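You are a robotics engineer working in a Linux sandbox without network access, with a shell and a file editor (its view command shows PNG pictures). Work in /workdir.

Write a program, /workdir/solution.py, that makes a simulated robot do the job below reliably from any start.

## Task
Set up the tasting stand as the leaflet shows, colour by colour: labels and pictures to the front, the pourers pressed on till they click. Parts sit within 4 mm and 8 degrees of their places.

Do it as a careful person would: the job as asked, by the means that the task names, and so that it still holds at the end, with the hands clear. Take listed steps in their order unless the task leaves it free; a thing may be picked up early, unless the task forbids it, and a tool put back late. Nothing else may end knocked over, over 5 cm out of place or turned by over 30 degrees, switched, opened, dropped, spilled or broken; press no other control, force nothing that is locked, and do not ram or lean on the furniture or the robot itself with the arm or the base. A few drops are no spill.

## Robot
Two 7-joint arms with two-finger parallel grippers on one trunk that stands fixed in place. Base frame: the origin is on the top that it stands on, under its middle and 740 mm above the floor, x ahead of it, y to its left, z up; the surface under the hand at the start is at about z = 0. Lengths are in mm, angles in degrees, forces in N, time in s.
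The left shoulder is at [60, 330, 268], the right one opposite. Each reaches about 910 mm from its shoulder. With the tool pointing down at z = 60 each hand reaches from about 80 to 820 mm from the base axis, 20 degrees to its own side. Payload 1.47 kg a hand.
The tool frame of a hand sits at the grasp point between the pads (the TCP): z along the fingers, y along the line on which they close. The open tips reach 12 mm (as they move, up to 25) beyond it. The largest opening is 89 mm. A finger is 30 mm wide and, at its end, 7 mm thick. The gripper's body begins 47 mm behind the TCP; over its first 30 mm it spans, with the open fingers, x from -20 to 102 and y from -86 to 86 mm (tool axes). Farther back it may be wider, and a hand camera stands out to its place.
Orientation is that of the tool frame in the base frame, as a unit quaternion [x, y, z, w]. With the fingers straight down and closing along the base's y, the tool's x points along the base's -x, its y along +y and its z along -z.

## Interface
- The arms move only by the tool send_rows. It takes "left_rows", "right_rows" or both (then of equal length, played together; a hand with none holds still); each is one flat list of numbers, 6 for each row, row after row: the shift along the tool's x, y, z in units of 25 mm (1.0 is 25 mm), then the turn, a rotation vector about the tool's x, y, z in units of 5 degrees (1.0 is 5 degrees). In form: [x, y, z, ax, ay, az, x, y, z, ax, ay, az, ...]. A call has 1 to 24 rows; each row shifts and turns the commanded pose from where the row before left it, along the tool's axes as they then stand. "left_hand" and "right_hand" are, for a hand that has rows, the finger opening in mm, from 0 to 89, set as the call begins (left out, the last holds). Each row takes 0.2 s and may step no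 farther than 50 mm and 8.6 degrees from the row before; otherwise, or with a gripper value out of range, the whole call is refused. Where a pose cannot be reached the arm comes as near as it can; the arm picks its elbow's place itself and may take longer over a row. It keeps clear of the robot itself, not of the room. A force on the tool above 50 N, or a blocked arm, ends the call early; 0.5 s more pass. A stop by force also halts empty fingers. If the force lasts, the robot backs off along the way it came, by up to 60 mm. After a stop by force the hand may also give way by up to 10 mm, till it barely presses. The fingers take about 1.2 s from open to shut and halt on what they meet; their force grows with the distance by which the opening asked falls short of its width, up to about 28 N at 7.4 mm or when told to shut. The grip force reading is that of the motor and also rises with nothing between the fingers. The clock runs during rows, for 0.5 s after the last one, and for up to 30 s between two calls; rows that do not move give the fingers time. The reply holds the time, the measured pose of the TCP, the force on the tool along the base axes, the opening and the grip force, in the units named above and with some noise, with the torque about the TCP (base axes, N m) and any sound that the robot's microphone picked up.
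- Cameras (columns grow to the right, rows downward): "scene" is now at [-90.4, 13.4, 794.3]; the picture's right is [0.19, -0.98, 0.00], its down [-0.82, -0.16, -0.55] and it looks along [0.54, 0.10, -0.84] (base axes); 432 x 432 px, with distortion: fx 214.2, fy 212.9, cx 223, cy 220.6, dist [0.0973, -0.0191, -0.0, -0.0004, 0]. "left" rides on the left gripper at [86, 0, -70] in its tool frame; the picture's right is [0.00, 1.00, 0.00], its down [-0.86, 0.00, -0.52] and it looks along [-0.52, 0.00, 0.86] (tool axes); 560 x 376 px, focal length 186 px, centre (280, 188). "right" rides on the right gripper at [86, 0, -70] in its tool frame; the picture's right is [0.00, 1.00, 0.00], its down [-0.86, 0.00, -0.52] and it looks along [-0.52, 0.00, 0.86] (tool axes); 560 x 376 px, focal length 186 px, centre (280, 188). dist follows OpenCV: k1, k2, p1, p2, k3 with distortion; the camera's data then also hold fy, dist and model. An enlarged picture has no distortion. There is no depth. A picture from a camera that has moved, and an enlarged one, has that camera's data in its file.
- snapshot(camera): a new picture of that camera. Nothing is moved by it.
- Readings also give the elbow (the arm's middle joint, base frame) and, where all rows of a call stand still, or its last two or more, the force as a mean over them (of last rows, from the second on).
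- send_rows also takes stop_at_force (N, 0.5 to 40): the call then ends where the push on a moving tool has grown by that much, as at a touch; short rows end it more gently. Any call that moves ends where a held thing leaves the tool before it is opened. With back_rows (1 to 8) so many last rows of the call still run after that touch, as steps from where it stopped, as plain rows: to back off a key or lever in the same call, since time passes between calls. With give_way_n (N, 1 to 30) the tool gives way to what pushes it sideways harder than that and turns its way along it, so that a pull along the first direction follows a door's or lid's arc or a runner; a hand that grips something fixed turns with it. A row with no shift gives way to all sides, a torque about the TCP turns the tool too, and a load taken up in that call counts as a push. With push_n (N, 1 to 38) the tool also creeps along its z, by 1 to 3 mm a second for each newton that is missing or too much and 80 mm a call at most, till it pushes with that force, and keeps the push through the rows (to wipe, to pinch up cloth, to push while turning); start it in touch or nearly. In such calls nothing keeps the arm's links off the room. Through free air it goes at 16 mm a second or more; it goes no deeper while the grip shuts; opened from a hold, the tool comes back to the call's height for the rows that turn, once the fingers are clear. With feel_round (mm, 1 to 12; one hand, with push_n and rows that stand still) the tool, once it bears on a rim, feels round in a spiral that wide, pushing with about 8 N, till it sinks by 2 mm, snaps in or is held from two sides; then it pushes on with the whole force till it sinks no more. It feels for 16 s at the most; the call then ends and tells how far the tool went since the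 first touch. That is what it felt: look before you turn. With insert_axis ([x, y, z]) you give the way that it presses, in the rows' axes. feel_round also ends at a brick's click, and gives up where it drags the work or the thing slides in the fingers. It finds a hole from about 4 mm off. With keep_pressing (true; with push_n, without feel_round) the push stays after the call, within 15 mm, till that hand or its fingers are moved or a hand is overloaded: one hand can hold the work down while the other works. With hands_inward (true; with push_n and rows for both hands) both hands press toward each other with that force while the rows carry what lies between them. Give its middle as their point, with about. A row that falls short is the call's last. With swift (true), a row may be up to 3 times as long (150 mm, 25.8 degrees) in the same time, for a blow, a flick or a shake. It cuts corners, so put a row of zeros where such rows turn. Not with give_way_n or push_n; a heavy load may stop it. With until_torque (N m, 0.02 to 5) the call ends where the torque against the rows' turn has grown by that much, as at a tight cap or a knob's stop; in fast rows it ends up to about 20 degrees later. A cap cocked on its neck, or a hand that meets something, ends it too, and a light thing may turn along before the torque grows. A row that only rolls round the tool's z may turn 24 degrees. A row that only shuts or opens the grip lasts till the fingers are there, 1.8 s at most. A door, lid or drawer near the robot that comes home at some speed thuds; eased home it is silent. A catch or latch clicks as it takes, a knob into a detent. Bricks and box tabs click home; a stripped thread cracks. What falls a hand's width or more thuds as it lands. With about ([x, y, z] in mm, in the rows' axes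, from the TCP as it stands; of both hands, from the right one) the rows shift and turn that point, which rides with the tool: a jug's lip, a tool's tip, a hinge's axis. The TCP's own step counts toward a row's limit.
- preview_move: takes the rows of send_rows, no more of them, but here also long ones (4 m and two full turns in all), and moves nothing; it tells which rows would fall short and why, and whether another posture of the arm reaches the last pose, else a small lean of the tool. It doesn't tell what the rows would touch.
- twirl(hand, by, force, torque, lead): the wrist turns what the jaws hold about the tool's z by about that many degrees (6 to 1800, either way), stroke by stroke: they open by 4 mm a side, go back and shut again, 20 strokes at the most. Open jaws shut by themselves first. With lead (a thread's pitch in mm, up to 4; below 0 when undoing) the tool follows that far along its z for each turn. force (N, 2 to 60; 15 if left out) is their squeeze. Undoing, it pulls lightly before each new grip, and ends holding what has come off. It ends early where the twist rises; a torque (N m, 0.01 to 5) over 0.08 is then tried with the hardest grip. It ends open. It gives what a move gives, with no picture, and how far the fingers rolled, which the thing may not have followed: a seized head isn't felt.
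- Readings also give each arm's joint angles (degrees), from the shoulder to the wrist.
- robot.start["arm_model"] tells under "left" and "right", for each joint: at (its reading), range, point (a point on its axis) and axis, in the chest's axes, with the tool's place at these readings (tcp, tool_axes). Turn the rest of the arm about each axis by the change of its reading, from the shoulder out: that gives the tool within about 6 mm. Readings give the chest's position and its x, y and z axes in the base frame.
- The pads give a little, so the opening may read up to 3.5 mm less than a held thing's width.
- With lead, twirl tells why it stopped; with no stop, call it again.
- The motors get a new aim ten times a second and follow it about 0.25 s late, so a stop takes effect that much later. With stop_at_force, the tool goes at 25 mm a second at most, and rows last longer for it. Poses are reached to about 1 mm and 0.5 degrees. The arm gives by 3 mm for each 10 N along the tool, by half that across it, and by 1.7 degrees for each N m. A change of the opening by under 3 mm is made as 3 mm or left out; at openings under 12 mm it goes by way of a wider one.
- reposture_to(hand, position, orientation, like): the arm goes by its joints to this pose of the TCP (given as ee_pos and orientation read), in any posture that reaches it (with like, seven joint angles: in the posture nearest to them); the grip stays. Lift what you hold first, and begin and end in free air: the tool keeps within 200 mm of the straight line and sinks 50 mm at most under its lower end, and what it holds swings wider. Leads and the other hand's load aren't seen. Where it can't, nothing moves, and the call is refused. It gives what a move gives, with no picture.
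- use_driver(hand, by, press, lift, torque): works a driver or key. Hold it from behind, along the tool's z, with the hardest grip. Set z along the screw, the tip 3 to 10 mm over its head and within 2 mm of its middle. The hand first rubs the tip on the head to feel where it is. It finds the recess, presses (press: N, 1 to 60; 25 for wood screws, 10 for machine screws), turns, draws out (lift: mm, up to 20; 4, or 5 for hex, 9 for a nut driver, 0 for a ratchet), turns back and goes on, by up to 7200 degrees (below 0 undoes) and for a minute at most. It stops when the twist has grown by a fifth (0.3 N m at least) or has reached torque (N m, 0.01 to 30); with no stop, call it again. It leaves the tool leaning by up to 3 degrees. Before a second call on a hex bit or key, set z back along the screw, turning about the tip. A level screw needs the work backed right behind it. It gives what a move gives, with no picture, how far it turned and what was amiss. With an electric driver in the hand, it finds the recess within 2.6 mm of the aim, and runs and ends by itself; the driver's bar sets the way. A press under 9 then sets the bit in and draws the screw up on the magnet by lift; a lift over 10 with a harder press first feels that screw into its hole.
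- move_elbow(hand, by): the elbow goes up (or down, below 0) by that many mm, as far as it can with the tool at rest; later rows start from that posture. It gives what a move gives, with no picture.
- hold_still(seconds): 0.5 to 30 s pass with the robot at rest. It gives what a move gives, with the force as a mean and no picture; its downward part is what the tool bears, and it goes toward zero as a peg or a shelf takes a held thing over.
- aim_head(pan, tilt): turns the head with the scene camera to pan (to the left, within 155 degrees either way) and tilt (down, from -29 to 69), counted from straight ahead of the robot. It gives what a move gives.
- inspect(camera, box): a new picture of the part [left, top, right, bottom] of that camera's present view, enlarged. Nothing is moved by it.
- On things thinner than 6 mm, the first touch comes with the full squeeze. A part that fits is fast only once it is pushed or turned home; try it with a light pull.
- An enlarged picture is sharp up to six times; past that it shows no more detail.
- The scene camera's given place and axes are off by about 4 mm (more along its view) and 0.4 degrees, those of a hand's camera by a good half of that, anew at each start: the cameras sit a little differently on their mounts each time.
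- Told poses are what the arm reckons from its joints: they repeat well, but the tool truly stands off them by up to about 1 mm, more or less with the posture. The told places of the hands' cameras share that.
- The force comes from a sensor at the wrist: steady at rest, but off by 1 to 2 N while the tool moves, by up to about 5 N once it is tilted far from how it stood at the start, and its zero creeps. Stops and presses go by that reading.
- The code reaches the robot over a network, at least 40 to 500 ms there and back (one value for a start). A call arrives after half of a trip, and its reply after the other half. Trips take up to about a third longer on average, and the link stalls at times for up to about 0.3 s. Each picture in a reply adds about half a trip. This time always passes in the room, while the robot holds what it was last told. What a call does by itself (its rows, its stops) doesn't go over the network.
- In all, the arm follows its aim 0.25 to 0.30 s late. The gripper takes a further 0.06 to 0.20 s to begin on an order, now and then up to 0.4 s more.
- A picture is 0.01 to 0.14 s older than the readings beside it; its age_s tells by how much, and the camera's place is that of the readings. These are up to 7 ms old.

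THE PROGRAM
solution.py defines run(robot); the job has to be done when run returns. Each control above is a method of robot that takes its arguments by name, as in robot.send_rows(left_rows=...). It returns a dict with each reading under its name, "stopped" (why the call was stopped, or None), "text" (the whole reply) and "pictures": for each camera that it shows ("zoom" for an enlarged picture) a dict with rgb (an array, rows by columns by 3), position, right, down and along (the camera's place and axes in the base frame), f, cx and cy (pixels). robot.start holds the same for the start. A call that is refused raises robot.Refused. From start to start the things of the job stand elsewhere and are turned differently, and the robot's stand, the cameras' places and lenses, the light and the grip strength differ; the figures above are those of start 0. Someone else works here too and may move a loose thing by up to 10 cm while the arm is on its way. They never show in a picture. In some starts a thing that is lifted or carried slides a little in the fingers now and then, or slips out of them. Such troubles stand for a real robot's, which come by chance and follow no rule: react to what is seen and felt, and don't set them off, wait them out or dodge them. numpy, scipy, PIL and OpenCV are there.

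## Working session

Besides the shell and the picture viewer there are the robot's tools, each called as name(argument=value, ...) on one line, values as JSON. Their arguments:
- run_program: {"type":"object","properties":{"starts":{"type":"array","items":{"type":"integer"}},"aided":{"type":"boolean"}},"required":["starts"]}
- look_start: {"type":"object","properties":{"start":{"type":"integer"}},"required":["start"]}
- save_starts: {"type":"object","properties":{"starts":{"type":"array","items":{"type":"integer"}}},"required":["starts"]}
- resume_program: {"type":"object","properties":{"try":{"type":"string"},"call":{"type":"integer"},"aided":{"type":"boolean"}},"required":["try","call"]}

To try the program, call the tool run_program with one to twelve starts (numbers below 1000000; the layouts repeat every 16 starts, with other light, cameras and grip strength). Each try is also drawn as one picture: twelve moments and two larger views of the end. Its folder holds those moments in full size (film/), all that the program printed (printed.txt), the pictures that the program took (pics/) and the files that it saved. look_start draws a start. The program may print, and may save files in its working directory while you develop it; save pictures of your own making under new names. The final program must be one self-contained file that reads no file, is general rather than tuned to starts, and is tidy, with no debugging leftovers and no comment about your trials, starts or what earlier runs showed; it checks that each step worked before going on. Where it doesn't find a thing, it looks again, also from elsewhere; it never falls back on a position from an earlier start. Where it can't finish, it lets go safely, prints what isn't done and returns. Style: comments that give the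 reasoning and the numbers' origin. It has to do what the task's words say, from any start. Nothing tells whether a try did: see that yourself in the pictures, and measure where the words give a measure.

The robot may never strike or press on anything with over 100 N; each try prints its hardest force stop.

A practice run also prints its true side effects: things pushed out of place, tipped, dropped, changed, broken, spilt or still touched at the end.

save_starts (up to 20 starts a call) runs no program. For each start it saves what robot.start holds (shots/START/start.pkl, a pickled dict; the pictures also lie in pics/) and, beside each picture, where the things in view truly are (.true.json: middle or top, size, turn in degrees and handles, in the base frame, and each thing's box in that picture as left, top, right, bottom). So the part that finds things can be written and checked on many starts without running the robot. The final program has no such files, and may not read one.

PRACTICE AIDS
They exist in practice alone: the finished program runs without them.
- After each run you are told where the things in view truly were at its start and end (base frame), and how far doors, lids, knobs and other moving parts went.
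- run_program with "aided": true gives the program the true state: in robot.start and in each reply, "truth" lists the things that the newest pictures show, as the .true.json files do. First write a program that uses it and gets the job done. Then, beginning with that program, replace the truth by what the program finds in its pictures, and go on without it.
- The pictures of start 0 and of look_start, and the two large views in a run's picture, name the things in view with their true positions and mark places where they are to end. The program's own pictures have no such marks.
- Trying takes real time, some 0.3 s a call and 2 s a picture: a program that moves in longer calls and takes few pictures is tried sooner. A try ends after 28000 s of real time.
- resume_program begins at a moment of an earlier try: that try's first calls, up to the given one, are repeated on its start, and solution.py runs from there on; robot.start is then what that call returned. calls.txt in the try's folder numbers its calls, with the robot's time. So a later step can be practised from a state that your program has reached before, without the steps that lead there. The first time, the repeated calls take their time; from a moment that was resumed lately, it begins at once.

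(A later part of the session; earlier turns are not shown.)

View /workdir/v/a.png

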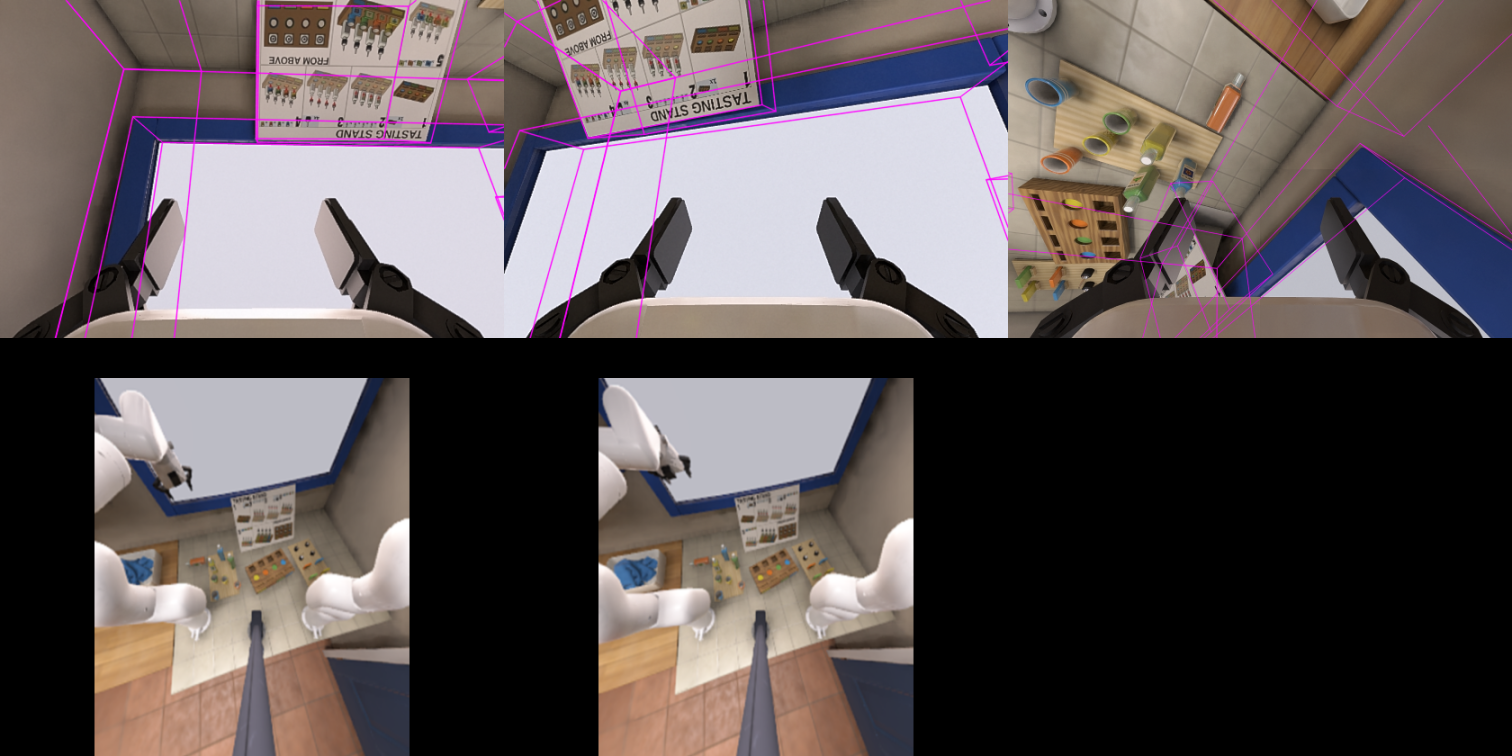

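```bash
cd /workdir; ls; wc -l src/*; cat b.sh mk.sh; cat src/a_base.py src/b_arm.py
```

```text
b.sh
cal.pkl
dev0.py
dev1.py
dv.py
e1.py
e2.py
e3.py
ed.py
fit_bottle.pkl
fit_cup.pkl
fit_pourer.pkl
fit_tile.pkl
kin.py
lib0.py
mk.sh
mont.py
pics
runs
shots
solution.py
src
start0
t.py
t1.py
t2.py
t3.py
t4.py
t5.py
t6.py
t7.py
t_mod.py
tab.py
util.py
v
  128 src/a_base.py
  295 src/b_arm.py
  410 src/c_view.py
  242 src/d_world.py
  289 src/e_find.py
  140 src/f_plan.py
   88 src/g_body.py
  286 src/h_job.py
 1878 total
#!/bin/bash
cd /workdir; cat src/[a-z]_*.py > t_mod.py
#!/bin/bash
cat "$@" > solution.py
"""Sets up the tasting stand as the leaflet shows: bottles, pourers, cups, tiles.

The hand cameras find the room, the stand and the parts. Each part is then taken from
above, set into its seat by feel and looked at again; one that lies is stood up on a
bare spot first. All moves are planned clear of what was seen.

Lengths are in mm, angles in degrees and forces in N. A pose is a 4 x 4 matrix in the
robot's base frame, and most helpers take whole stacks of poses.
"""
import functools
import itertools
from collections import namedtuple

import cv2
import numpy as np
from scipy.ndimage import gaussian_filter1d
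from scipy.sparse.csgraph import dijkstra
from scipy.spatial.transform import Rotation

RANDOM = np.random.default_rng(0)


class Setback(Exception):
    """A step did not work out; the caller looks again and tries anew."""


# ----------------------------------------------------------------------------- geometry

def shift(x=0.0, y=0.0, z=0.0):
    x, y, z = np.broadcast_arrays(x, y, z)
    pose = np.zeros(x.shape + (4, 4)) + np.eye(4)
    pose[..., 0, 3], pose[..., 1, 3], pose[..., 2, 3] = x, y, z
    return pose


def spin(axis, degrees):
    i, j = {"x": (1, 2), "y": (2, 0), "z": (0, 1)}[axis]
    angle = np.radians(degrees)
    pose = np.zeros(np.shape(angle) + (4, 4)) + np.eye(4)
    pose[..., i, i] = pose[..., j, j] = np.cos(angle)
    pose[..., j, i] = np.sin(angle)
    pose[..., i, j] = -pose[..., j, i]
    return pose


def twist(change):
    """The pose made by a shift (first three numbers) and a rotation vector (last three)."""
    change = np.asarray(change, float)
    pose = shift(*change[..., :3].T)
    pose[..., :3, :3] = Rotation.from_rotvec(change[..., 3:], degrees=True).as_matrix()
    return pose


def untwist(pose):
    return np.r_[pose[:3, 3], Rotation.from_matrix(pose[:3, :3]).as_rotvec(degrees=True)]


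def inverse(pose):
    return np.linalg.inv(pose)


def carry(pose, points):
    """Points (n x 3) given in a pose's own axes, in the axes that the pose is given in."""
    return np.asarray(points) @ np.swapaxes(pose[..., :3, :3], -1, -2) + pose[..., None, :3, 3]


def length(vectors):
    return np.linalg.norm(vectors, axis=-1)


def unit(vectors):
    return vectors / np.maximum(length(vectors), 1e-9)[..., None]


def wrap(degrees):
    return (degrees + 180) % 360 - 180


def bearing(y, x):
    return np.degrees(np.arctan2(y, x))


def lean(pose):
    """How far a pose's z is from straight up."""
    return np.degrees(np.arccos(np.clip(pose[..., 2, 2], -1, 1)))


def heading(vector):
    return bearing(vector[..., 1], vector[..., 0])


def grid(*axes):
    return np.array(list(itertools.product(*axes)), float)


def block(pose, low, high, rounding=0.0):
    """A solid box, as (middle, half size, radius of its four upright edges)."""
    low, high = np.array(low, float), np.array(high, float)
    return pose @ shift(*(low + high) / 2), (high - low) / 2, rounding


def drum(pose, radius, bottom, top):
    return block(pose, (-radius, -radius, bottom), (radius, radius, top), radius)


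def corners(solid):
    return carry(solid[0], grid((-1, 1), (-1, 1), (-1, 1)) * solid[1])


def distance(solids, points):
    """From each point (... x 3) to the nearest solid; below zero inside one."""
    into = inverse(np.array([s[0] for s in solids])).astype(np.float32)
    half = np.array([s[1] for s in solids], np.float32)[:, :, None]
    rounding = np.array([s[2] for s in solids], np.float32)[:, None]

    def join(a, b):
        return (np.sqrt(np.maximum(a, 0) ** 2 + np.maximum(b, 0) ** 2)
                + np.minimum(np.maximum(a, b), 0))

    flat = points.reshape(-1, 3).astype(np.float32)
    nearest = []
    for first in range(0, len(flat), 1000):     # in pieces that stay in the processor's cache
        out = np.abs(into[:, :3, :3] @ flat[first:first + 1000].T + into[:, :3, 3:]) - half
        across = join(out[:, 0] + rounding, out[:, 1] + rounding) - rounding
        nearest.append(join(across, out[:, 2]).min(0))
    return np.concatenate(nearest).reshape(points.shape[:-1])


# --------------------------------------------------------------------------------- arms

# The right arm as robot.start["arm_model"] gives it, with all joints turned back to zero:
# for each joint its offset from the one before and its axis. The left is its mirror image.
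SHOULDER = np.array([60.0, -330.0, 268.0])
UPPER_ARM = np.array([52.5, 0.0, 293.0])
FOREARM = np.array([-77.5, 0.0, 342.5])
WRIST_TO_TCP = np.array([-76.0, 0.0, 246.8])
JOINTS = (((0, 0, 0), "z"), ((0, 0, 0), "y"), ((0, 0, 0), "z"), (UPPER_ARM, "y"),
          (FOREARM, "z"), ((0, 0, 0), "y"), (WRIST_TO_TCP, "z"))
# The ranges, less what rows need to work in. The elbow is stretched at 23 degrees.
JOINT_LOW = np.array([-160, -105, -160, 36, -160, -86, -163])
JOINT_HIGH = np.array([160, 108, 160, 172, 160, 145, 163])
JOINT_SWEEP = np.array([10, 10, 7, 8, 4, 5, 2])     # about the mm that a degree moves the hand
FULL_OPEN = 89

# Balls that cover the links, measured in pictures of the arm: link, x, y, z, radius.
LINK_BALLS = np.array([
    (0, 0, 0, -268, 64), (0, 0, 0, -225, 52), (0, 0, 0, -180, 52), (0, 0, 0, -130, 54),
    (0, 0, 0, -70, 56), (1, 0, 0, 0, 58), (1, 0, 66, 0, 52), (2, 0, 75, 60, 42),
    (2, 0, 70, 117, 47), (2, 0, 0, 117, 50), (2, 0, 0, 180, 46), (3, 0, 0, 230, 47),
    (3, 40, 15, 285, 52), (4, 0, 0, 0, 48), (4, 0, -68, 0, 44), (4, -40, -70, 50, 42),
    (4, -77, -66, 100, 44), (4, -77, 0, 100, 46), (4, -77, 0, 160, 45), (4, -77, 0, 210, 45),
    (5, 0, -35, -105, 42), (5, 0, -55, -55, 38), (5, 0, -52, 0, 42), (5, 0, 0, 0, 44),
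    (6, -38, 0, -20, 44), (6, -76, 0, -20, 44), (6, -76, 0, 20, 44), (6, -76, 0, 70, 44)], float)
LINK_OF_BALL = LINK_BALLS[:, 0].astype(int)
LINK_SLACK = 8      # the links' shapes are known less well than the hand's
TRAVEL_GAP = 16     # kept from everything on the way from one place to another


def fingertip(opening):
    """How far the tips reach beyond the TCP: the fingers swing on links 55 mm long."""
    return np.sqrt(55 ** 2 - (opening / 2 - 9) ** 2) - 30


def knuckles(opening):
    """The bends (x, y, z) of one finger's linkage, from the pad back to the body."""
    return np.array([(0, opening / 2 + 11, fingertip(opening) - 45),
                     (0, 46 + opening / 3, -34 - 0.38 * opening), (0, 45, -95)])


def hand_balls(opening):
    """Balls (x, y, z, radius) that cover the gripper and its camera, in the tool's axes."""
    tip, inner = fingertip(opening), opening / 2
    near, bend, root = knuckles(opening)
    linkage = np.r_[np.linspace(near, bend, 4), np.linspace(bend, root, 4)[1:3]]
    finger = np.r_[grid((-11.5, -4, 4, 11.5), [inner + 3.5], (tip - 3.5, tip - 9), [4.2]),
                   grid((-8.5, 0, 8.5), [inner + 6.5], (tip - 17, tip - 26, tip - 34), [7]),
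                   np.c_[linkage, np.full(6, 10)]]
    return np.r_[finger, finger * (1, -1, 1, 1),
                 grid((-8, 14), (-38, -19, 0, 19, 38), [-60], [13]),
                 grid([0], (-22, 22), [-90], [32]), grid([0], (-14, 14), [-125], [40]),
                 grid([-42], [0], (-90, -106), [19]),
                 [(90, 0, -81, 22), (72, 0, -95, 16), (55, 0, -108, 16)]]


def gap_of_balls(solids, poses, balls):
    return (distance(solids, carry(poses, balls[:, :3])) - balls[:, 3]).min(-1)


def sweep(change):
    return length(change * JOINT_SWEEP)


def find_route(start, goal, gap):
    """Postures from start to goal, joined by clear straight lines in joint space.

    The shortest way through a growing cloud of clear postures is checked line by line,
    and a blocked line is struck out, until a way holds. gap(postures) tells the clearance.
    """
    ends = np.array([start, goal])
    end_gaps = gap(ends)

    def clear(postures):
        # An end may lie close to something, so the gap asked for grows with the way from it.
        asked = (end_gaps - 2 + 0.08 * sweep(postures[:, None] - ends)).min(1)
        return gap(postures) >= np.minimum(asked, TRAVEL_GAP)

    nodes, verdicts = ends, {}
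    for spread in (0, 8, 16, 28, 45, 70, 20, 35, 50):
        if spread:
            blend = RANDOM.uniform(-0.3, 1.3, (60, 1)) + RANDOM.normal(size=(60, 7)) * spread / 70
            more = start + blend.clip(0, 1) * (goal - start)
            more += RANDOM.normal(size=(60, 7)) * spread * (0.8, 0.6, 0.5, 0.7, 0.4, 0.6, 0.5)
            more[:, 1] -= RANDOM.uniform(0, 20, 60)     # leaning back lifts the hand
            more = more.clip(JOINT_LOW, JOINT_HIGH)
            nodes = np.r_[nodes, more[clear(more)][:14]]
        costs = sweep(nodes[:, None] - nodes) + 250     # a halt takes as long as 250 mm of way
        for (a, b), good in verdicts.items():
            costs[a, b] = costs[b, a] = costs[a, b] * good
        for _ in range(60):
            onward = dijkstra(costs, indices=1, return_predecessors=True)[1]
            if onward[0] < 0:
                break
            way = [0]
            while way[-1] != 1:
                way.append(onward[way[-1]])
            for a, b in map(sorted, zip(way, way[1:])):
                if (a, b) not in verdicts:
                    count = int(sweep(nodes[a] - nodes[b]) / 16) + 3
                    verdicts[a, b] = clear(np.linspace(nodes[a], nodes[b], count)).all()
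                if not verdicts[a, b]:
                    costs[a, b] = costs[b, a] = 0
                    break
            else:
                return nodes[way]
    return None


class Link:
    """The robot's controls, with the newest readings kept."""

    def __init__(self, robot):
        self.robot = robot
        self.readings = dict(robot.start)

    def call(self, control, **arguments):
        try:
            reply = getattr(self.robot, control)(**arguments)
        except self.robot.Refused as refusal:
            raise Setback(f"{control} was refused: {refusal}") from None
        self.readings.update(reply)
        return reply


class Arm:
    """One arm: its kinematics, its clearance from things, and its moves."""

    def __init__(self, link, side):
        self.link, self.side = link, side
        self.mirror = np.diag([1.0, -1.0 if side == "left" else 1.0, 1.0, 1.0])
        self.shoulder = self.mirror[:3, :3] @ SHOULDER
        self.load = None            # the part in the fingers ...
        self.hold = np.eye(4)       # ... and its pose in the tool's axes

    def reading(self, name):
        return np.array(self.link.readings[f"{self.side}_{name}"], float)

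    @property
    def joints(self):
        return self.reading("joint angles")

    @property
    def opening(self):
        return float(self.reading("grip_width").clip(0, FULL_OPEN))

    @property
    def tool(self):
        pose = shift(*self.reading("ee_pos"))
        pose[:3, :3] = Rotation.from_quat(self.reading("orientation")).as_matrix()
        return pose

    def frames(self, postures):
        """The poses of the foot, the six links and the tool (n x 8 x 4 x 4)."""
        frames = [np.broadcast_to(self.mirror @ shift(*SHOULDER), (len(postures), 4, 4))]
        for (offset, axis), angles in zip(JOINTS, np.transpose(postures)):
            frames.append(frames[-1] @ shift(*offset) @ spin(axis, angles))
        frames[-1] = frames[-1] @ spin("z", 180) @ self.mirror
        return np.stack(frames, 1)

    def postures(self, tool):
        """Joint angles that put the tool at a pose; rows of NaN where there are none.

        The last joint is the free choice. It is stepped away from the two values that lay
        the arm in one plane; the distance from shoulder to wrist then fixes the elbow, and
        the rest follows. The same row means the same kind of posture for nearby poses.
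        """
        flange = self.mirror @ tool @ self.mirror @ spin("z", 180)
        shoulder = carry(inverse(flange), [SHOULDER])
        swivels = np.array([0, 3, -3, 7, -7, 13, -13, 21, -21, 32, -32, 46, -46, 65, -65])
        swivel, side, wrist_way, shoulder_way = grid(swivels, (0, 180), (1, -1), (1, -1)).T
        q7 = swivel + side - bearing(shoulder[0, 1], shoulder[0, 0])
        reach = -(carry(spin("z", q7), shoulder)[:, 0] + WRIST_TO_TCP)
        upper, fore = length(UPPER_ARM), length(FOREARM)
        stretched = bearing(*UPPER_ARM[::2]) - bearing(*FOREARM[::2])
        with np.errstate(invalid="ignore", divide="ignore"):
            cosine = (length(reach) ** 2 - upper ** 2 - fore ** 2) / (2 * upper * fore)
            q4 = stretched + np.degrees(np.arccos(cosine))
            bent = carry(spin("y", -q4), [UPPER_ARM])[:, 0] + FOREARM
            sine = -reach[:, 1] / bent[:, 0]
            cosine = wrist_way * np.sqrt(1 - sine ** 2)
            q5 = bearing(sine, cosine)
            q6 = bearing(bent[:, 0] * cosine, bent[:, 2]) - bearing(reach[:, 0], reach[:, 2])
            rest = flange @ spin("z", -q7) @ spin("y", -q6) @ spin("z", -q5) @ spin("y", -q4)
            q1 = bearing(shoulder_way * rest[:, 1, 2], shoulder_way * rest[:, 0, 2])
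            q3 = bearing(shoulder_way * rest[:, 2, 1], -shoulder_way * rest[:, 2, 0])
            found = wrap(np.stack([q1, shoulder_way * lean(rest), q3, q4, q5, q6, q7], 1))
        found[~((found > JOINT_LOW) & (found < JOINT_HIGH)).all(1)] = np.nan
        return found

    def hand(self, opening=None):
        """Balls that cover the hand and what it holds."""
        balls = hand_balls(self.opening if opening is None else opening)
        return balls if self.load is None else np.r_[balls, self.load.balls(self.hold)]

    def link_balls(self, frames):
        return carry(frames[:, LINK_OF_BALL], LINK_BALLS[:, None, 1:4])[:, :, 0]

    def solids(self, posture):
        """The arm in a posture, for the other arm to keep clear of."""
        frames = self.frames([posture])
        middles = self.link_balls(frames)[0]
        links = [drum(shift(*middle), radius, -0.9 * radius, 0.9 * radius)
                 for middle, radius in zip(middles, LINK_BALLS[:, 4])]
        return links + [block(frames[0, 7], (-55, -88, -160), (112, 88, 25), 50)]

    def gap(self, solids, postures, hand):
        """The clearance of each posture from the solids and from the arm itself."""
        frames = self.frames(postures)
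        links, radii = self.link_balls(frames), LINK_BALLS[:, 4]
        moving = LINK_OF_BALL >= 2
        outer = (distance(solids, links[:, moving]) - radii[moving]).min(1) - LINK_SLACK
        balls = np.concatenate([links, carry(frames[:, 7], hand[:, :3])], 1)
        # Links that are less than three joints apart cannot meet within the joints' ranges.
        a, b = np.nonzero(np.r_[LINK_OF_BALL, [7] * len(hand)] - LINK_OF_BALL[:, None] >= 3)
        squares = (balls ** 2).sum(2)
        apart = squares[:, a] + squares[:, b] - 2 * (links @ balls.swapaxes(1, 2))[:, a, b]
        inner = (np.sqrt(apart) - radii[a] - np.r_[radii, hand[:, 3]][b]).min(1)
        if len(hand):
            outer = np.minimum(outer, gap_of_balls(solids, frames[:, 7], hand))
        return np.minimum(outer, inner)

    def reach(self, solids, tools):
        """The best posture at the first pose that leads on through the others, and its cost.

        Only the links are checked here: the hand's clearance doesn't depend on the posture.
        """
        found = [self.postures(tools[0])]
        if np.isnan(found[0]).all():
            return None, np.inf
        found = np.stack(found + [self.postures(tool) for tool in tools[1:]], 1)
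        found = found[(np.abs(found - found[:, :1])[..., 3:] < 65).all((1, 2))]
        room = np.minimum(found - JOINT_LOW, JOINT_HIGH - found)
        costs = (((found / (200, 200, 80, np.inf, 110, np.inf, np.inf)) ** 2).sum(2)
                 + ((1 - room / 18).clip(0) ** 2).sum(2)).max(1)
        costs += sweep(found[:, 0] - self.joints) / 2000
        best = np.argsort(costs)[:14]
        if not len(best):
            return None, np.inf
        gaps = self.gap(solids, found[best].reshape(-1, 7), np.empty((0, 4)))
        gaps = gaps.reshape(len(best), -1).min(1)
        costs = np.where(gaps > 8, costs[best] + 2 * (1 - gaps / 45).clip(0) ** 2, np.inf)
        return found[best[costs.argmin()], 0], costs.min()

    def travel(self, solids, posture):
        """Goes to a posture through free air."""
        hand = self.hand()
        route = find_route(self.joints, posture, lambda postures: self.gap(solids, postures, hand))
        if route is None:
            raise Setback(f"the {self.side} arm has no clear way")
        for stop in route[1:]:
            self.swing(self.joints, stop)

    def swing(self, start, goal):
        """Follows a straight line in joint space, in pieces as flat as reposture_to wants."""
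        if sweep(goal - start) < 3:
            return
        tools = self.frames(np.linspace(start, goal, 11))[:, 7]
        places = tools[:, :3, 3]
        bulge = length(places - np.linspace(places[0], places[-1], 11)).max()
        sag = places[[0, -1], 2].min() - places[:, 2].min()
        reply = None
        if bulge < 130 and sag < 30:
            try:
                reply = self.link.call(
                    "reposture_to", hand=self.side, position=places[-1].tolist(),
                    orientation=Rotation.from_matrix(tools[-1, :3, :3]).as_quat().tolist(),
                    like=goal.tolist())
            except Setback:
                if sweep(goal - start) < 200:
                    raise
        if reply is None:
            self.swing(start, (start + goal) / 2)
            self.swing((start + goal) / 2, goal)
        elif reply["stopped"]:
            raise Setback(f"the {self.side} arm was stopped: {reply['stopped']}")

    def send(self, rows, opening=None, **options):
        options[f"{self.side}_rows"] = (np.array(rows) / (25, 25, 25, 5, 5, 5)).ravel().tolist()
        if opening is not None:
            options[f"{self.side}_hand"] = float(opening)
        return self.link.call("send_rows", **options)

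    def slide(self, goal, step=30, rest=0, **options):
        """Moves the tool straight to a pose by so many mm a row, then rests for some rows."""
        change = untwist(inverse(self.tool) @ goal)
        count = int(np.clip(max(length(change[:3]) / step, length(change[3:]) / 6) + 1, 1, 22))
        rows = [np.r_[change[:3] @ twist(change * i / count)[:3, :3], change[3:]] / count
                for i in range(count)]
        return self.send(rows + [np.zeros(6)] * rest, **options)

    def set_fingers(self, opening):
        return self.send([np.zeros(6)], opening)
```

```bash
cd /workdir; cat src/c_view.py
```

```text
# ----------------------------------------------------------------------------- pictures

# A hand camera in the tool's axes (x to the picture's right, y down it, z along the view).
CAMERA_MOUNT = shift(86, 0, -70) @ spin("y", -31.08) @ spin("z", 90)
PICTURE_SIZE = np.array([560, 376])
FOCAL_LENGTH = 186
SEAT_ERROR = (1.5, 1.5, 3.0, 0.2, 0.2, 0.2)     # how far off a hand camera is said to sit

# Tints are (log R/G, log B/G) against the grey table, so brightness and colour cast drop
# out. Each material is a line of tints, measured in pictures from glare to full colour.
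TINTS = {
    "yellow": ((0.0, -0.42), (0.03, -1.05), (0.03, -1.8)),
    "orange": ((0.33, -0.14), (0.45, -0.4), (0.55, -0.85), (0.9, -1.2)),
    "green": ((-0.15, -0.1), (-0.35, -0.52), (-0.6, -1.0)),
    "blue": ((-0.22, 0.2), (-0.72, 0.39), (-1.4, 0.6)),
    "oak": ((0.17, -0.2), (0.27, -0.42)),           # the stand
    "pine": ((0.07, -0.14), (0.1, -0.27)),          # the boards that the parts come on
    "grey": ((0.02, -0.02), (-0.03, 0.08)),         # table, walls and paper
    "navy": ((-0.2, 0.45), (-0.6, 0.95)),           # the window frame
}
COLOURS = ("yellow", "orange", "green", "blue")
TINT_STEP, TINT_LIMIT = 0.02, 2.0


def tint_tables():
    """For each material, how likely it is at each tint: the nearest line wins, softly."""
    steps = np.arange(-TINT_LIMIT, TINT_LIMIT + TINT_STEP, TINT_STEP)
    tints = grid(steps, steps)
    weights = {}
    for name, line in TINTS.items():
        dots = np.concatenate([np.linspace(a, b, 25) for a, b in zip(line, line[1:])])
        weights[name] = np.exp(-length(tints[:, None] - dots).min(1) / 0.03)
    total = sum(weights.values())
    return {name: (weight / total).reshape(len(steps), -1).astype(np.float32)
            for name, weight in weights.items()}


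TINT_TABLES = tint_tables()


class Camera:
    """A hand camera, with what has been learned about its seat and its colour cast."""

    def __init__(self, arm):
        self.arm = arm
        self.seat = np.eye(4)       # its true pose in the axes of its told pose
        self.cast = np.zeros(2)     # the tint in which it shows the grey table

    def enlarged(self, low, size):
        box = [int(edge) for edge in (*low, *(low + size))]
        return self.arm.link.call("inspect", camera=self.arm.side, box=box)["pictures"]["zoom"]

    def snapshot(self):
        return self.arm.link.call("snapshot", camera=self.arm.side)["pictures"][self.arm.side]

    def wide_view(self):
        """The whole view at twice the detail, from four quarters brought to one exposure."""
        if self.arm.load is None and self.arm.opening < FULL_OPEN - 10:
            self.arm.set_fingers(FULL_OPEN)     # they hide less that way
        whole = self.snapshot()
        rgb = cv2.resize(whole["rgb"], None, fx=2, fy=2).astype(np.float32)
        width, height = PICTURE_SIZE
        for left, top in itertools.product((0, width), (0, height)):
            quarter = self.enlarged(np.array([left, top]) // 2, PICTURE_SIZE // 2)["rgb"]
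            place = rgb[top:top + height, left:left + width]
            place[:] = quarter * (place.mean() / quarter.mean())
        doubled = {name: 2 * whole[name] for name in ("f", "cx", "cy")}
        return View(self, {**whole, **doubled, "rgb": rgb.clip(0, 255).astype(np.uint8)})

    def close_view(self, points):
        """The part of the view that holds these points, enlarged."""
        local = carry(inverse(self.arm.tool @ CAMERA_MOUNT), points)
        pixels = local[:, :2] / local[:, 2:].clip(20) * FOCAL_LENGTH + PICTURE_SIZE / 2
        low, high = pixels.min(0).clip(0, PICTURE_SIZE), pixels.max(0).clip(0, PICTURE_SIZE)
        share = max(((high - low) / PICTURE_SIZE).max(), 0.2)
        if share > 0.9:
            return View(self, self.snapshot())
        size = np.round(PICTURE_SIZE * share)
        low = np.round((low + high - size) / 2).clip(0, PICTURE_SIZE - size)
        return View(self, self.enlarged(low, size))

    def learn_cast(self, views):
        """Takes the commonest tint of the table top in these views as grey."""
        spots = grid(range(60, 700, 8), range(-480, 600, 8), [0])
        tints = np.concatenate([view.at(view.tint, spots)[view.at(view.seen, spots) > 0]
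                                for view in views])
        # Wood is warmer than the table, so the search begins among the cooler tints.
        self.cast = np.array([np.percentile(tints[:, 0], 35), np.percentile(tints[:, 1], 65)])
        for _ in range(20):
            weights = np.exp(-(length(tints - self.cast) / 0.04) ** 2)
            self.cast = weights @ tints / weights.sum()
        for view in views:
            view.maps.clear()


class View:
    """One picture with its camera's pose, and maps of which material shows where."""

    def __init__(self, camera, picture):
        self.camera = camera
        self.rgb = picture["rgb"]
        self.told = shift(*picture["position"])
        axes = np.array([picture["right"], picture["down"], picture["along"]]).T
        self.told[:3, :3] = Rotation.from_matrix(axes).as_matrix()
        # The told centre counts from the picture's corner, array indices from a pixel's middle.
        self.lens = np.array([[picture["f"], 0, picture["cx"] - 0.5],
                              [0, picture["f"], picture["cy"] - 0.5], [0, 0, 1]])
        logs = np.log(cv2.GaussianBlur(self.rgb.astype(np.float32), (0, 0), 0.9) + 4)
        self.tint = logs[..., ::2] - logs[..., 1:2]
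        self.light = logs.max(2)
        # For edges, a change of tint counts for more than one of brightness: shadows have none.
        self.contrast = np.dstack([logs.mean(2), 1.3 * self.tint])
        self.maps = {}
        self.seen = 1 - self.outline(self.own_arm(camera.arm))
        self.seen[[0, -1]] = self.seen[:, [0, -1]] = 0

    @staticmethod
    def own_arm(arm):
        """Convex pieces that cover the camera's own arm and gripper, with 2 mm to spare."""
        inner, tip = arm.opening / 2, fingertip(arm.opening)
        linkage = knuckles(arm.opening)[:, None] + grid((-11, 11), (-11, 11), (-11, 11))
        finger = [np.r_[grid((-17, 17), (inner - 2.5, inner + 15), (tip - 42, tip - 11)),
                        grid((-17, 17), (inner - 2.5, inner + 9), [tip + 2])],
                  np.r_[linkage.reshape(-1, 3), grid((-16, 16), [inner / 2 + 2], [-55])]]
        pieces = finger + [piece * (1, -1, 1) for piece in finger]
        pieces.append(grid((-20, 23), (-48, 48), (-70, -48)))
        ball = 1.2 * unit(grid(*[(-1, 0, 1)] * 3))
        links = arm.link_balls(arm.frames([arm.joints]))[0, :, None] + LINK_BALLS[:, 4:, None] * ball
        return [carry(arm.tool, piece) for piece in pieces] + list(links)

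    @property
    def pose(self):
        return self.told @ self.camera.seat

    @property
    def eye(self):
        return self.pose[:3, 3]

    def pixels(self, points, pose=None):
        rays = carry(inverse(self.pose if pose is None else pose), points)
        rays[..., 2] = rays[..., 2].clip(1)
        return (rays @ self.lens.T)[..., :2] / rays[..., 2:]

    def at(self, image, points):
        """The image's values where these points show; its rim stands for all beyond it."""
        last = np.array(image.shape[1::-1]) - 1
        pixels = np.round(self.pixels(points)).clip(0, last).astype(int)
        return image[pixels[..., 1], pixels[..., 0]]

    def sees(self, points, screens):
        """Which points are in the picture, with none of these solids in front of them."""
        seen = self.at(self.seen, points) > 0
        if len(screens) and seen.any():
            steps = np.linspace(2, 13, 24)[:, None] ** 2
            sights = points[seen, None] + unit(self.eye - points[seen])[:, None] * steps
            seen[seen] = distance(screens, sights).min(1) > 1
        return seen

    def outline(self, pieces):
        """A mask of convex pieces, each given by its corners."""
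        mask = np.zeros(self.rgb.shape[:2], np.uint8)
        for piece in pieces:
            local = carry(inverse(self.pose), piece)
            ahead, behind = local[local[:, 2] > 10, None], local[local[:, 2] <= 10]
            if len(ahead):      # what lies behind the camera is cut off 10 mm before it
                cuts = ahead + (behind - ahead) * (10 - ahead[..., 2:]) / (behind - ahead)[..., 2:]
                pixels = self.pixels(np.r_[ahead[:, 0], cuts.reshape(-1, 3)], np.eye(4))
                hull = cv2.convexHull(pixels.astype(np.float32))
                cv2.fillConvexPoly(mask, np.round(hull).astype(np.int32), 1)
        return mask.astype(np.float32)

    def shows(self, material):
        """How likely each pixel is to show the material; zero behind the own hand."""
        if material not in self.maps:
            # Black plastic has about a third of the picture's middle brightness.
            level = np.median(self.light[::4, ::4][self.seen[::4, ::4] > 0])
            if material == "black":
                plain = ((0.3 - length(self.tint - self.camera.cast)) / 0.12).clip(0, 1)
                likely = ((level - self.light - 0.55) / 0.35).clip(0, 1) * plain
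            else:
                tint = (self.tint - self.camera.cast).clip(-TINT_LIMIT, TINT_LIMIT)
                index = np.round((tint + TINT_LIMIT) / TINT_STEP).astype(int)
                likely = TINT_TABLES[material][index[..., 0], index[..., 1]]
            self.maps[material] = (likely * self.seen).astype(np.float32)
        return self.maps[material]


def panel(pose, across, up, step, layer=0):
    """Patches over a rectangle in a pose's x-z plane, facing its -y.

    A patch is its middle, its normal times its area, and the layer that it should match.
    """
    counts = [max(1, round((high - low) / step)) for low, high in (across, up)]
    x, z = (np.linspace(*span, 2 * count + 1)[1::2] for span, count in zip((across, up), counts))
    middles = carry(pose, grid(x, [0], z))
    area = np.ptp(across) * np.ptp(up) / len(middles)
    return np.c_[middles, np.tile([*(-pose[:3, 1] * area), layer], (len(middles), 1))]


def lid(height, along_x, along_y, step, layer=0):
    """Patches over a level rectangle, facing up."""
    return panel(shift(z=height) @ spin("x", -90), along_x, along_y, step, layer)


def casing(half_x, half_y, bottom, top, step):
    """Patches over the four sides and the bottom of a box."""
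    sides = [panel(spin("z", turn) @ shift(y=-depth), (-width, width), (bottom, top), step)
             for turn, (width, depth) in zip((0, 90, 180, 270), [(half_x, half_y), (half_y, half_x)] * 2)]
    return sides + [panel(shift(z=bottom) @ spin("x", 90), (-half_x, half_x), (-half_y, half_y), step)]


def lathe(profile, step, layer=0):
    """Patches over a turned shape; its (radius, z) profile runs up the outside."""
    patches = []
    for start, end in zip(np.array(profile), np.array(profile[1:])):
        count = max(1, round(length(end - start) / step))
        wider, higher = (end - start) / count
        for radius, z in np.linspace(start, end, 2 * count + 1)[1::2]:
            ways = ring(1, 1, max(3, round(2 * np.pi * radius / step)))
            normals = ways * (higher, higher, -wider) * 2 * np.pi * radius / len(ways)
            patches.append(np.c_[ways * (radius, radius, z), normals, np.full(len(ways), layer)])
    return np.concatenate(patches)


class Match:
    """Scores poses of a patch model by what the pictures show where its patches would be.

    Each view brings a stack of layers, positive where they suit the thing and negative
    where they don't. The score is their sum over the area (mm^2) turned to the cameras.

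    For a loose part that area is taken as it covers the table behind it, so that standing
    and lying compare fairly. And as its glossy faces mirror the table at a slant, they then
    count less against a pose.
    """

    def __init__(self, patches, views, layers, loose=False):
        self.patches = np.concatenate(patches).astype(np.float32)
        self.views, self.loose = views, loose
        self.layers = [np.asarray(stack, np.float32) for stack in layers]

    def __call__(self, poses):
        if len(poses) > 200:
            return np.concatenate([self(poses[i:i + 200]) for i in range(0, len(poses), 200)])
        middles, normals = self.patches[:, :3], self.patches[:, 3:6]
        layer = self.patches[:, 6].astype(np.int32)
        back = inverse(poses)
        ground = carry(poses, [middles.mean(0)])[:, 0] * (1, 1, 0)
        total = np.zeros(len(poses))
        for view, layers in zip(self.views, self.layers):
            eyes = carry(back, [view.eye])[:, 0].astype(np.float32)
            squares = (eyes ** 2).sum(1)[:, None] - 2 * eyes @ middles.T + (middles ** 2).sum(1)
            squares = squares.clip(50 ** 2)
            areas = (eyes @ normals.T - (middles * normals).sum(1)).clip(0) / np.sqrt(squares)
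            onto = (view.lens @ (inverse(view.pose) @ poses)[:, :3]).astype(np.float32)
            rays = onto[:, :, :3] @ middles.T + onto[:, :, 3:]
            depth = rays[:, 2].clip(1)
            _, height, width = layers.shape
            columns = (rays[:, 0] / depth + 0.5).clip(0, width - 1).astype(np.int32)
            rows = (rays[:, 1] / depth + 0.5).clip(0, height - 1).astype(np.int32)
            values = layers.ravel()[(layer * height + rows) * width + columns]
            if self.loose:
                values = np.maximum(values, values * areas / length(normals))
                areas *= length(ground - view.eye)[:, None] ** 2 / squares
            total += (values * areas * (depth > 1)).sum(1)
        return total


def climb(score, pose, spread, rounds=9, tries=70):
    """The best pose near a first guess, and its score, by a shrinking random search.

    spread is how far to search at first: three shifts and three turns, in the base's axes.
    """
    spread, middle = np.array(spread, float), np.zeros(6)
    place = shift(*pose[:3, 3])
    best = pose, -np.inf
    for _ in range(rounds):
        changes = middle + RANDOM.normal(size=(tries, 6)) * spread
        changes[0] = middle
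        poses = place @ twist(changes) @ inverse(place) @ pose
        scores = score(poses)
        order = np.argsort(-scores)[:tries // 7]
        if scores[order[0]] > best[1]:
            best = poses[order[0]], scores[order[0]]
        middle = changes[order].mean(0)
        spread = 0.35 * spread + 0.65 * changes[order].std(0)
    return best


def on_table(places):
    """Level poses from rows of x, y and turn."""
    return shift(places[:, 0], places[:, 1]) @ spin("z", places[:, 2])


def search(score, poses, spread, keep=3):
    """Climbs from the best few of many poses."""
    best = poses[np.argsort(-score(poses))[:keep]]
    return max((climb(score, pose, spread) for pose in best), key=lambda found: found[1])


def ring(radius, z, count=32):
    angles = np.radians(np.arange(count) * 360 / count)
    return np.c_[radius * np.cos(angles), radius * np.sin(angles), np.full(count, z)]


def oblong(half_x, half_y, z, rounding=0.0):
    """The corners of a level rectangle, counterclockwise; rounded ones in three steps."""
    if not rounding:
        return np.array([(half_x, half_y, z), (-half_x, half_y, z),
                         (-half_x, -half_y, z), (half_x, -half_y, z)])
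    arcs = ring(rounding, 0, 12)[(np.arange(4)[:, None] * 3 + np.arange(4)) % 12]
    return (oblong(half_x - rounding, half_y - rounding, z)[:, None] + arcs).reshape(-1, 3)


def trace(loop, step, eye=None):
    """Points along a closed line and its directions there, evenly spaced as seen from an eye."""
    sides = np.roll(loop, -1, 0) - loop
    lengths = length(sides if eye is None else np.cross(sides, unit(loop - eye))) + 1e-6
    ends = np.cumsum(lengths)
    marks = np.arange(step / 2, ends[-1], step)
    side = np.searchsorted(ends, marks)
    share = 1 - (ends[side] - marks) / lengths[side]
    return np.c_[loop[side] + sides[side] * share[:, None], unit(sides[side])]


def silhouette(corners_, view, pose, step):
    """The outline of a convex body in a view, traced in the body's own axes."""
    hull = cv2.convexHull(view.pixels(carry(pose, corners_)).astype(np.float32), returnPoints=False)
    return trace(corners_[hull[:, 0]], step, carry(inverse(pose), [view.eye]))


class EdgeProbe:
    """The edges that a view shows near some lines of a model.

    Through each traced point a short probe is laid, across the line and the sight. Where the
    picture changes most along it is an edge. Given a material, edges that have it on the
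    inside alone are preferred.
    """

    def __init__(self, view, pose, traced, reach, material=None, screens=()):
        points, along = carry(pose, traced[:, :3]), traced[:, 3:] @ pose[:3, :3].T
        across = unit(np.cross(along, points - view.eye))
        seen = view.at(view.seen, points + np.array([-2, 2])[:, None, None] * across).min(0) > 0
        seen[seen] = view.sees(points[seen], screens)
        self.view, self.points, self.across = view, points[seen], across[seen]
        self.offsets = np.linspace(-reach, reach, 51)
        self.strength = np.zeros((seen.sum(), len(self.offsets)))
        self.pixel = carry(inverse(view.pose), self.points)[:, 2:] / view.lens[0, 0]    # in mm
        if not seen.any():
            return
        probes = self.points[:, None] + self.across[:, None] * self.offsets[:, None]
        profile = np.mean([
            cv2.remap(view.contrast, view.pixels(probes + along[seen, None] * aside).astype("f4"),
                      None, cv2.INTER_CUBIC, borderMode=cv2.BORDER_REPLICATE)
            for aside in (-1, -0.5, 0, 0.5, 1)], 0)
        slope = gaussian_filter1d(profile, 1, axis=1, order=1)
        change = length(slope) * self.pixel / (self.offsets[1] - self.offsets[0])
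        peak = (change[:, 1:-1] > change[:, :-2]) & (change[:, 1:-1] >= change[:, 2:])
        # The grain of a picture makes changes of up to about 0.015 a pixel.
        self.strength[:, 1:-1] = peak * (change ** 2 / (change ** 2 + 0.03 ** 2))[:, 1:-1]
        if material:
            aside = (self.across * (0.5 + 2 * self.pixel))[:, None]
            within, beyond = (view.at(view.shows(material), probes + way * aside) for way in (-1, 1))
            self.strength *= 0.15 + 0.85 * (within - beyond).clip(0)

    def levers(self, frame):
        """How far each point moves along its probe as a frame shifts and turns in its own axes."""
        turning = np.radians(np.cross(self.points - frame[:3, 3], self.across))
        return np.c_[self.across @ frame[:3, :3], turning @ frame[:3, :3]]


def fit_edges(probes_at, pose, freedom, reaches=(6, 3), pivot=np.eye(4), seats=()):
    """Draws a model onto the edges near it. Returns its pose and the share of it that fits.

    probes_at(pose, reach) lays the probes. freedom is how far the pose may be off: three
    shifts and three turns of the pivot, a frame that is given in the model's axes. The seats
    of the cameras that are named are corrected along with it.
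    """
    first = pose @ pivot
    for reach in reaches:
        probes = [probe for probe in probes_at(pose, reach) if len(probe.points)]
        if not probes:
            return pose, 0.0
        frame = pose @ pivot
        levers = np.concatenate([
            np.hstack([probe.levers(frame)] + [-probe.levers(probe.view.pose)
                                               * (probe.view.camera is camera) for camera in seats])
            for probe in probes])
        spreads = np.r_[freedom, SEAT_ERROR * len(seats)] + 1e-4
        so_far = np.concatenate([untwist(inverse(first) @ frame)]
                                + [untwist(camera.seat) for camera in seats])
        strength = np.concatenate([probe.strength for probe in probes])
        pixel = np.concatenate([probe.pixel for probe in probes])
        offsets, change = probes[0].offsets, np.zeros(len(spreads))
        # Each point is drawn to the edges near it, within a width that narrows step by step.
        for width in np.geomspace(reach / 2.5, 0.45, 14):
            widths = np.maximum(width, 0.8 * pixel)
            pulls = strength * np.exp(-((offsets - (levers @ change)[:, None]) / widths) ** 2 / 2)
            fitting = pulls.max(1)
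            # Neighbouring points err alike, so ten of them count as one.
            pulls /= (pulls.sum(1, keepdims=True) + 0.3) * 10 * widths ** 2
            change = np.linalg.solve((levers.T * pulls.sum(1)) @ levers + np.diag(spreads ** -2),
                                     levers.T @ (pulls @ offsets) - so_far / spreads ** 2)
        pose = frame @ twist(change[:6]) @ inverse(pivot)
        for camera, correction in zip(seats, change[6:].reshape(-1, 6)):
            camera.seat = camera.seat @ twist(correction)
    # A short outline, such as a bottle's neck, tells nearly as much as a long one.
    counts = [len(probe.points) for probe in probes]
    return pose, np.average(fitting, weights=1 / (np.repeat(counts, counts) + 15))
```

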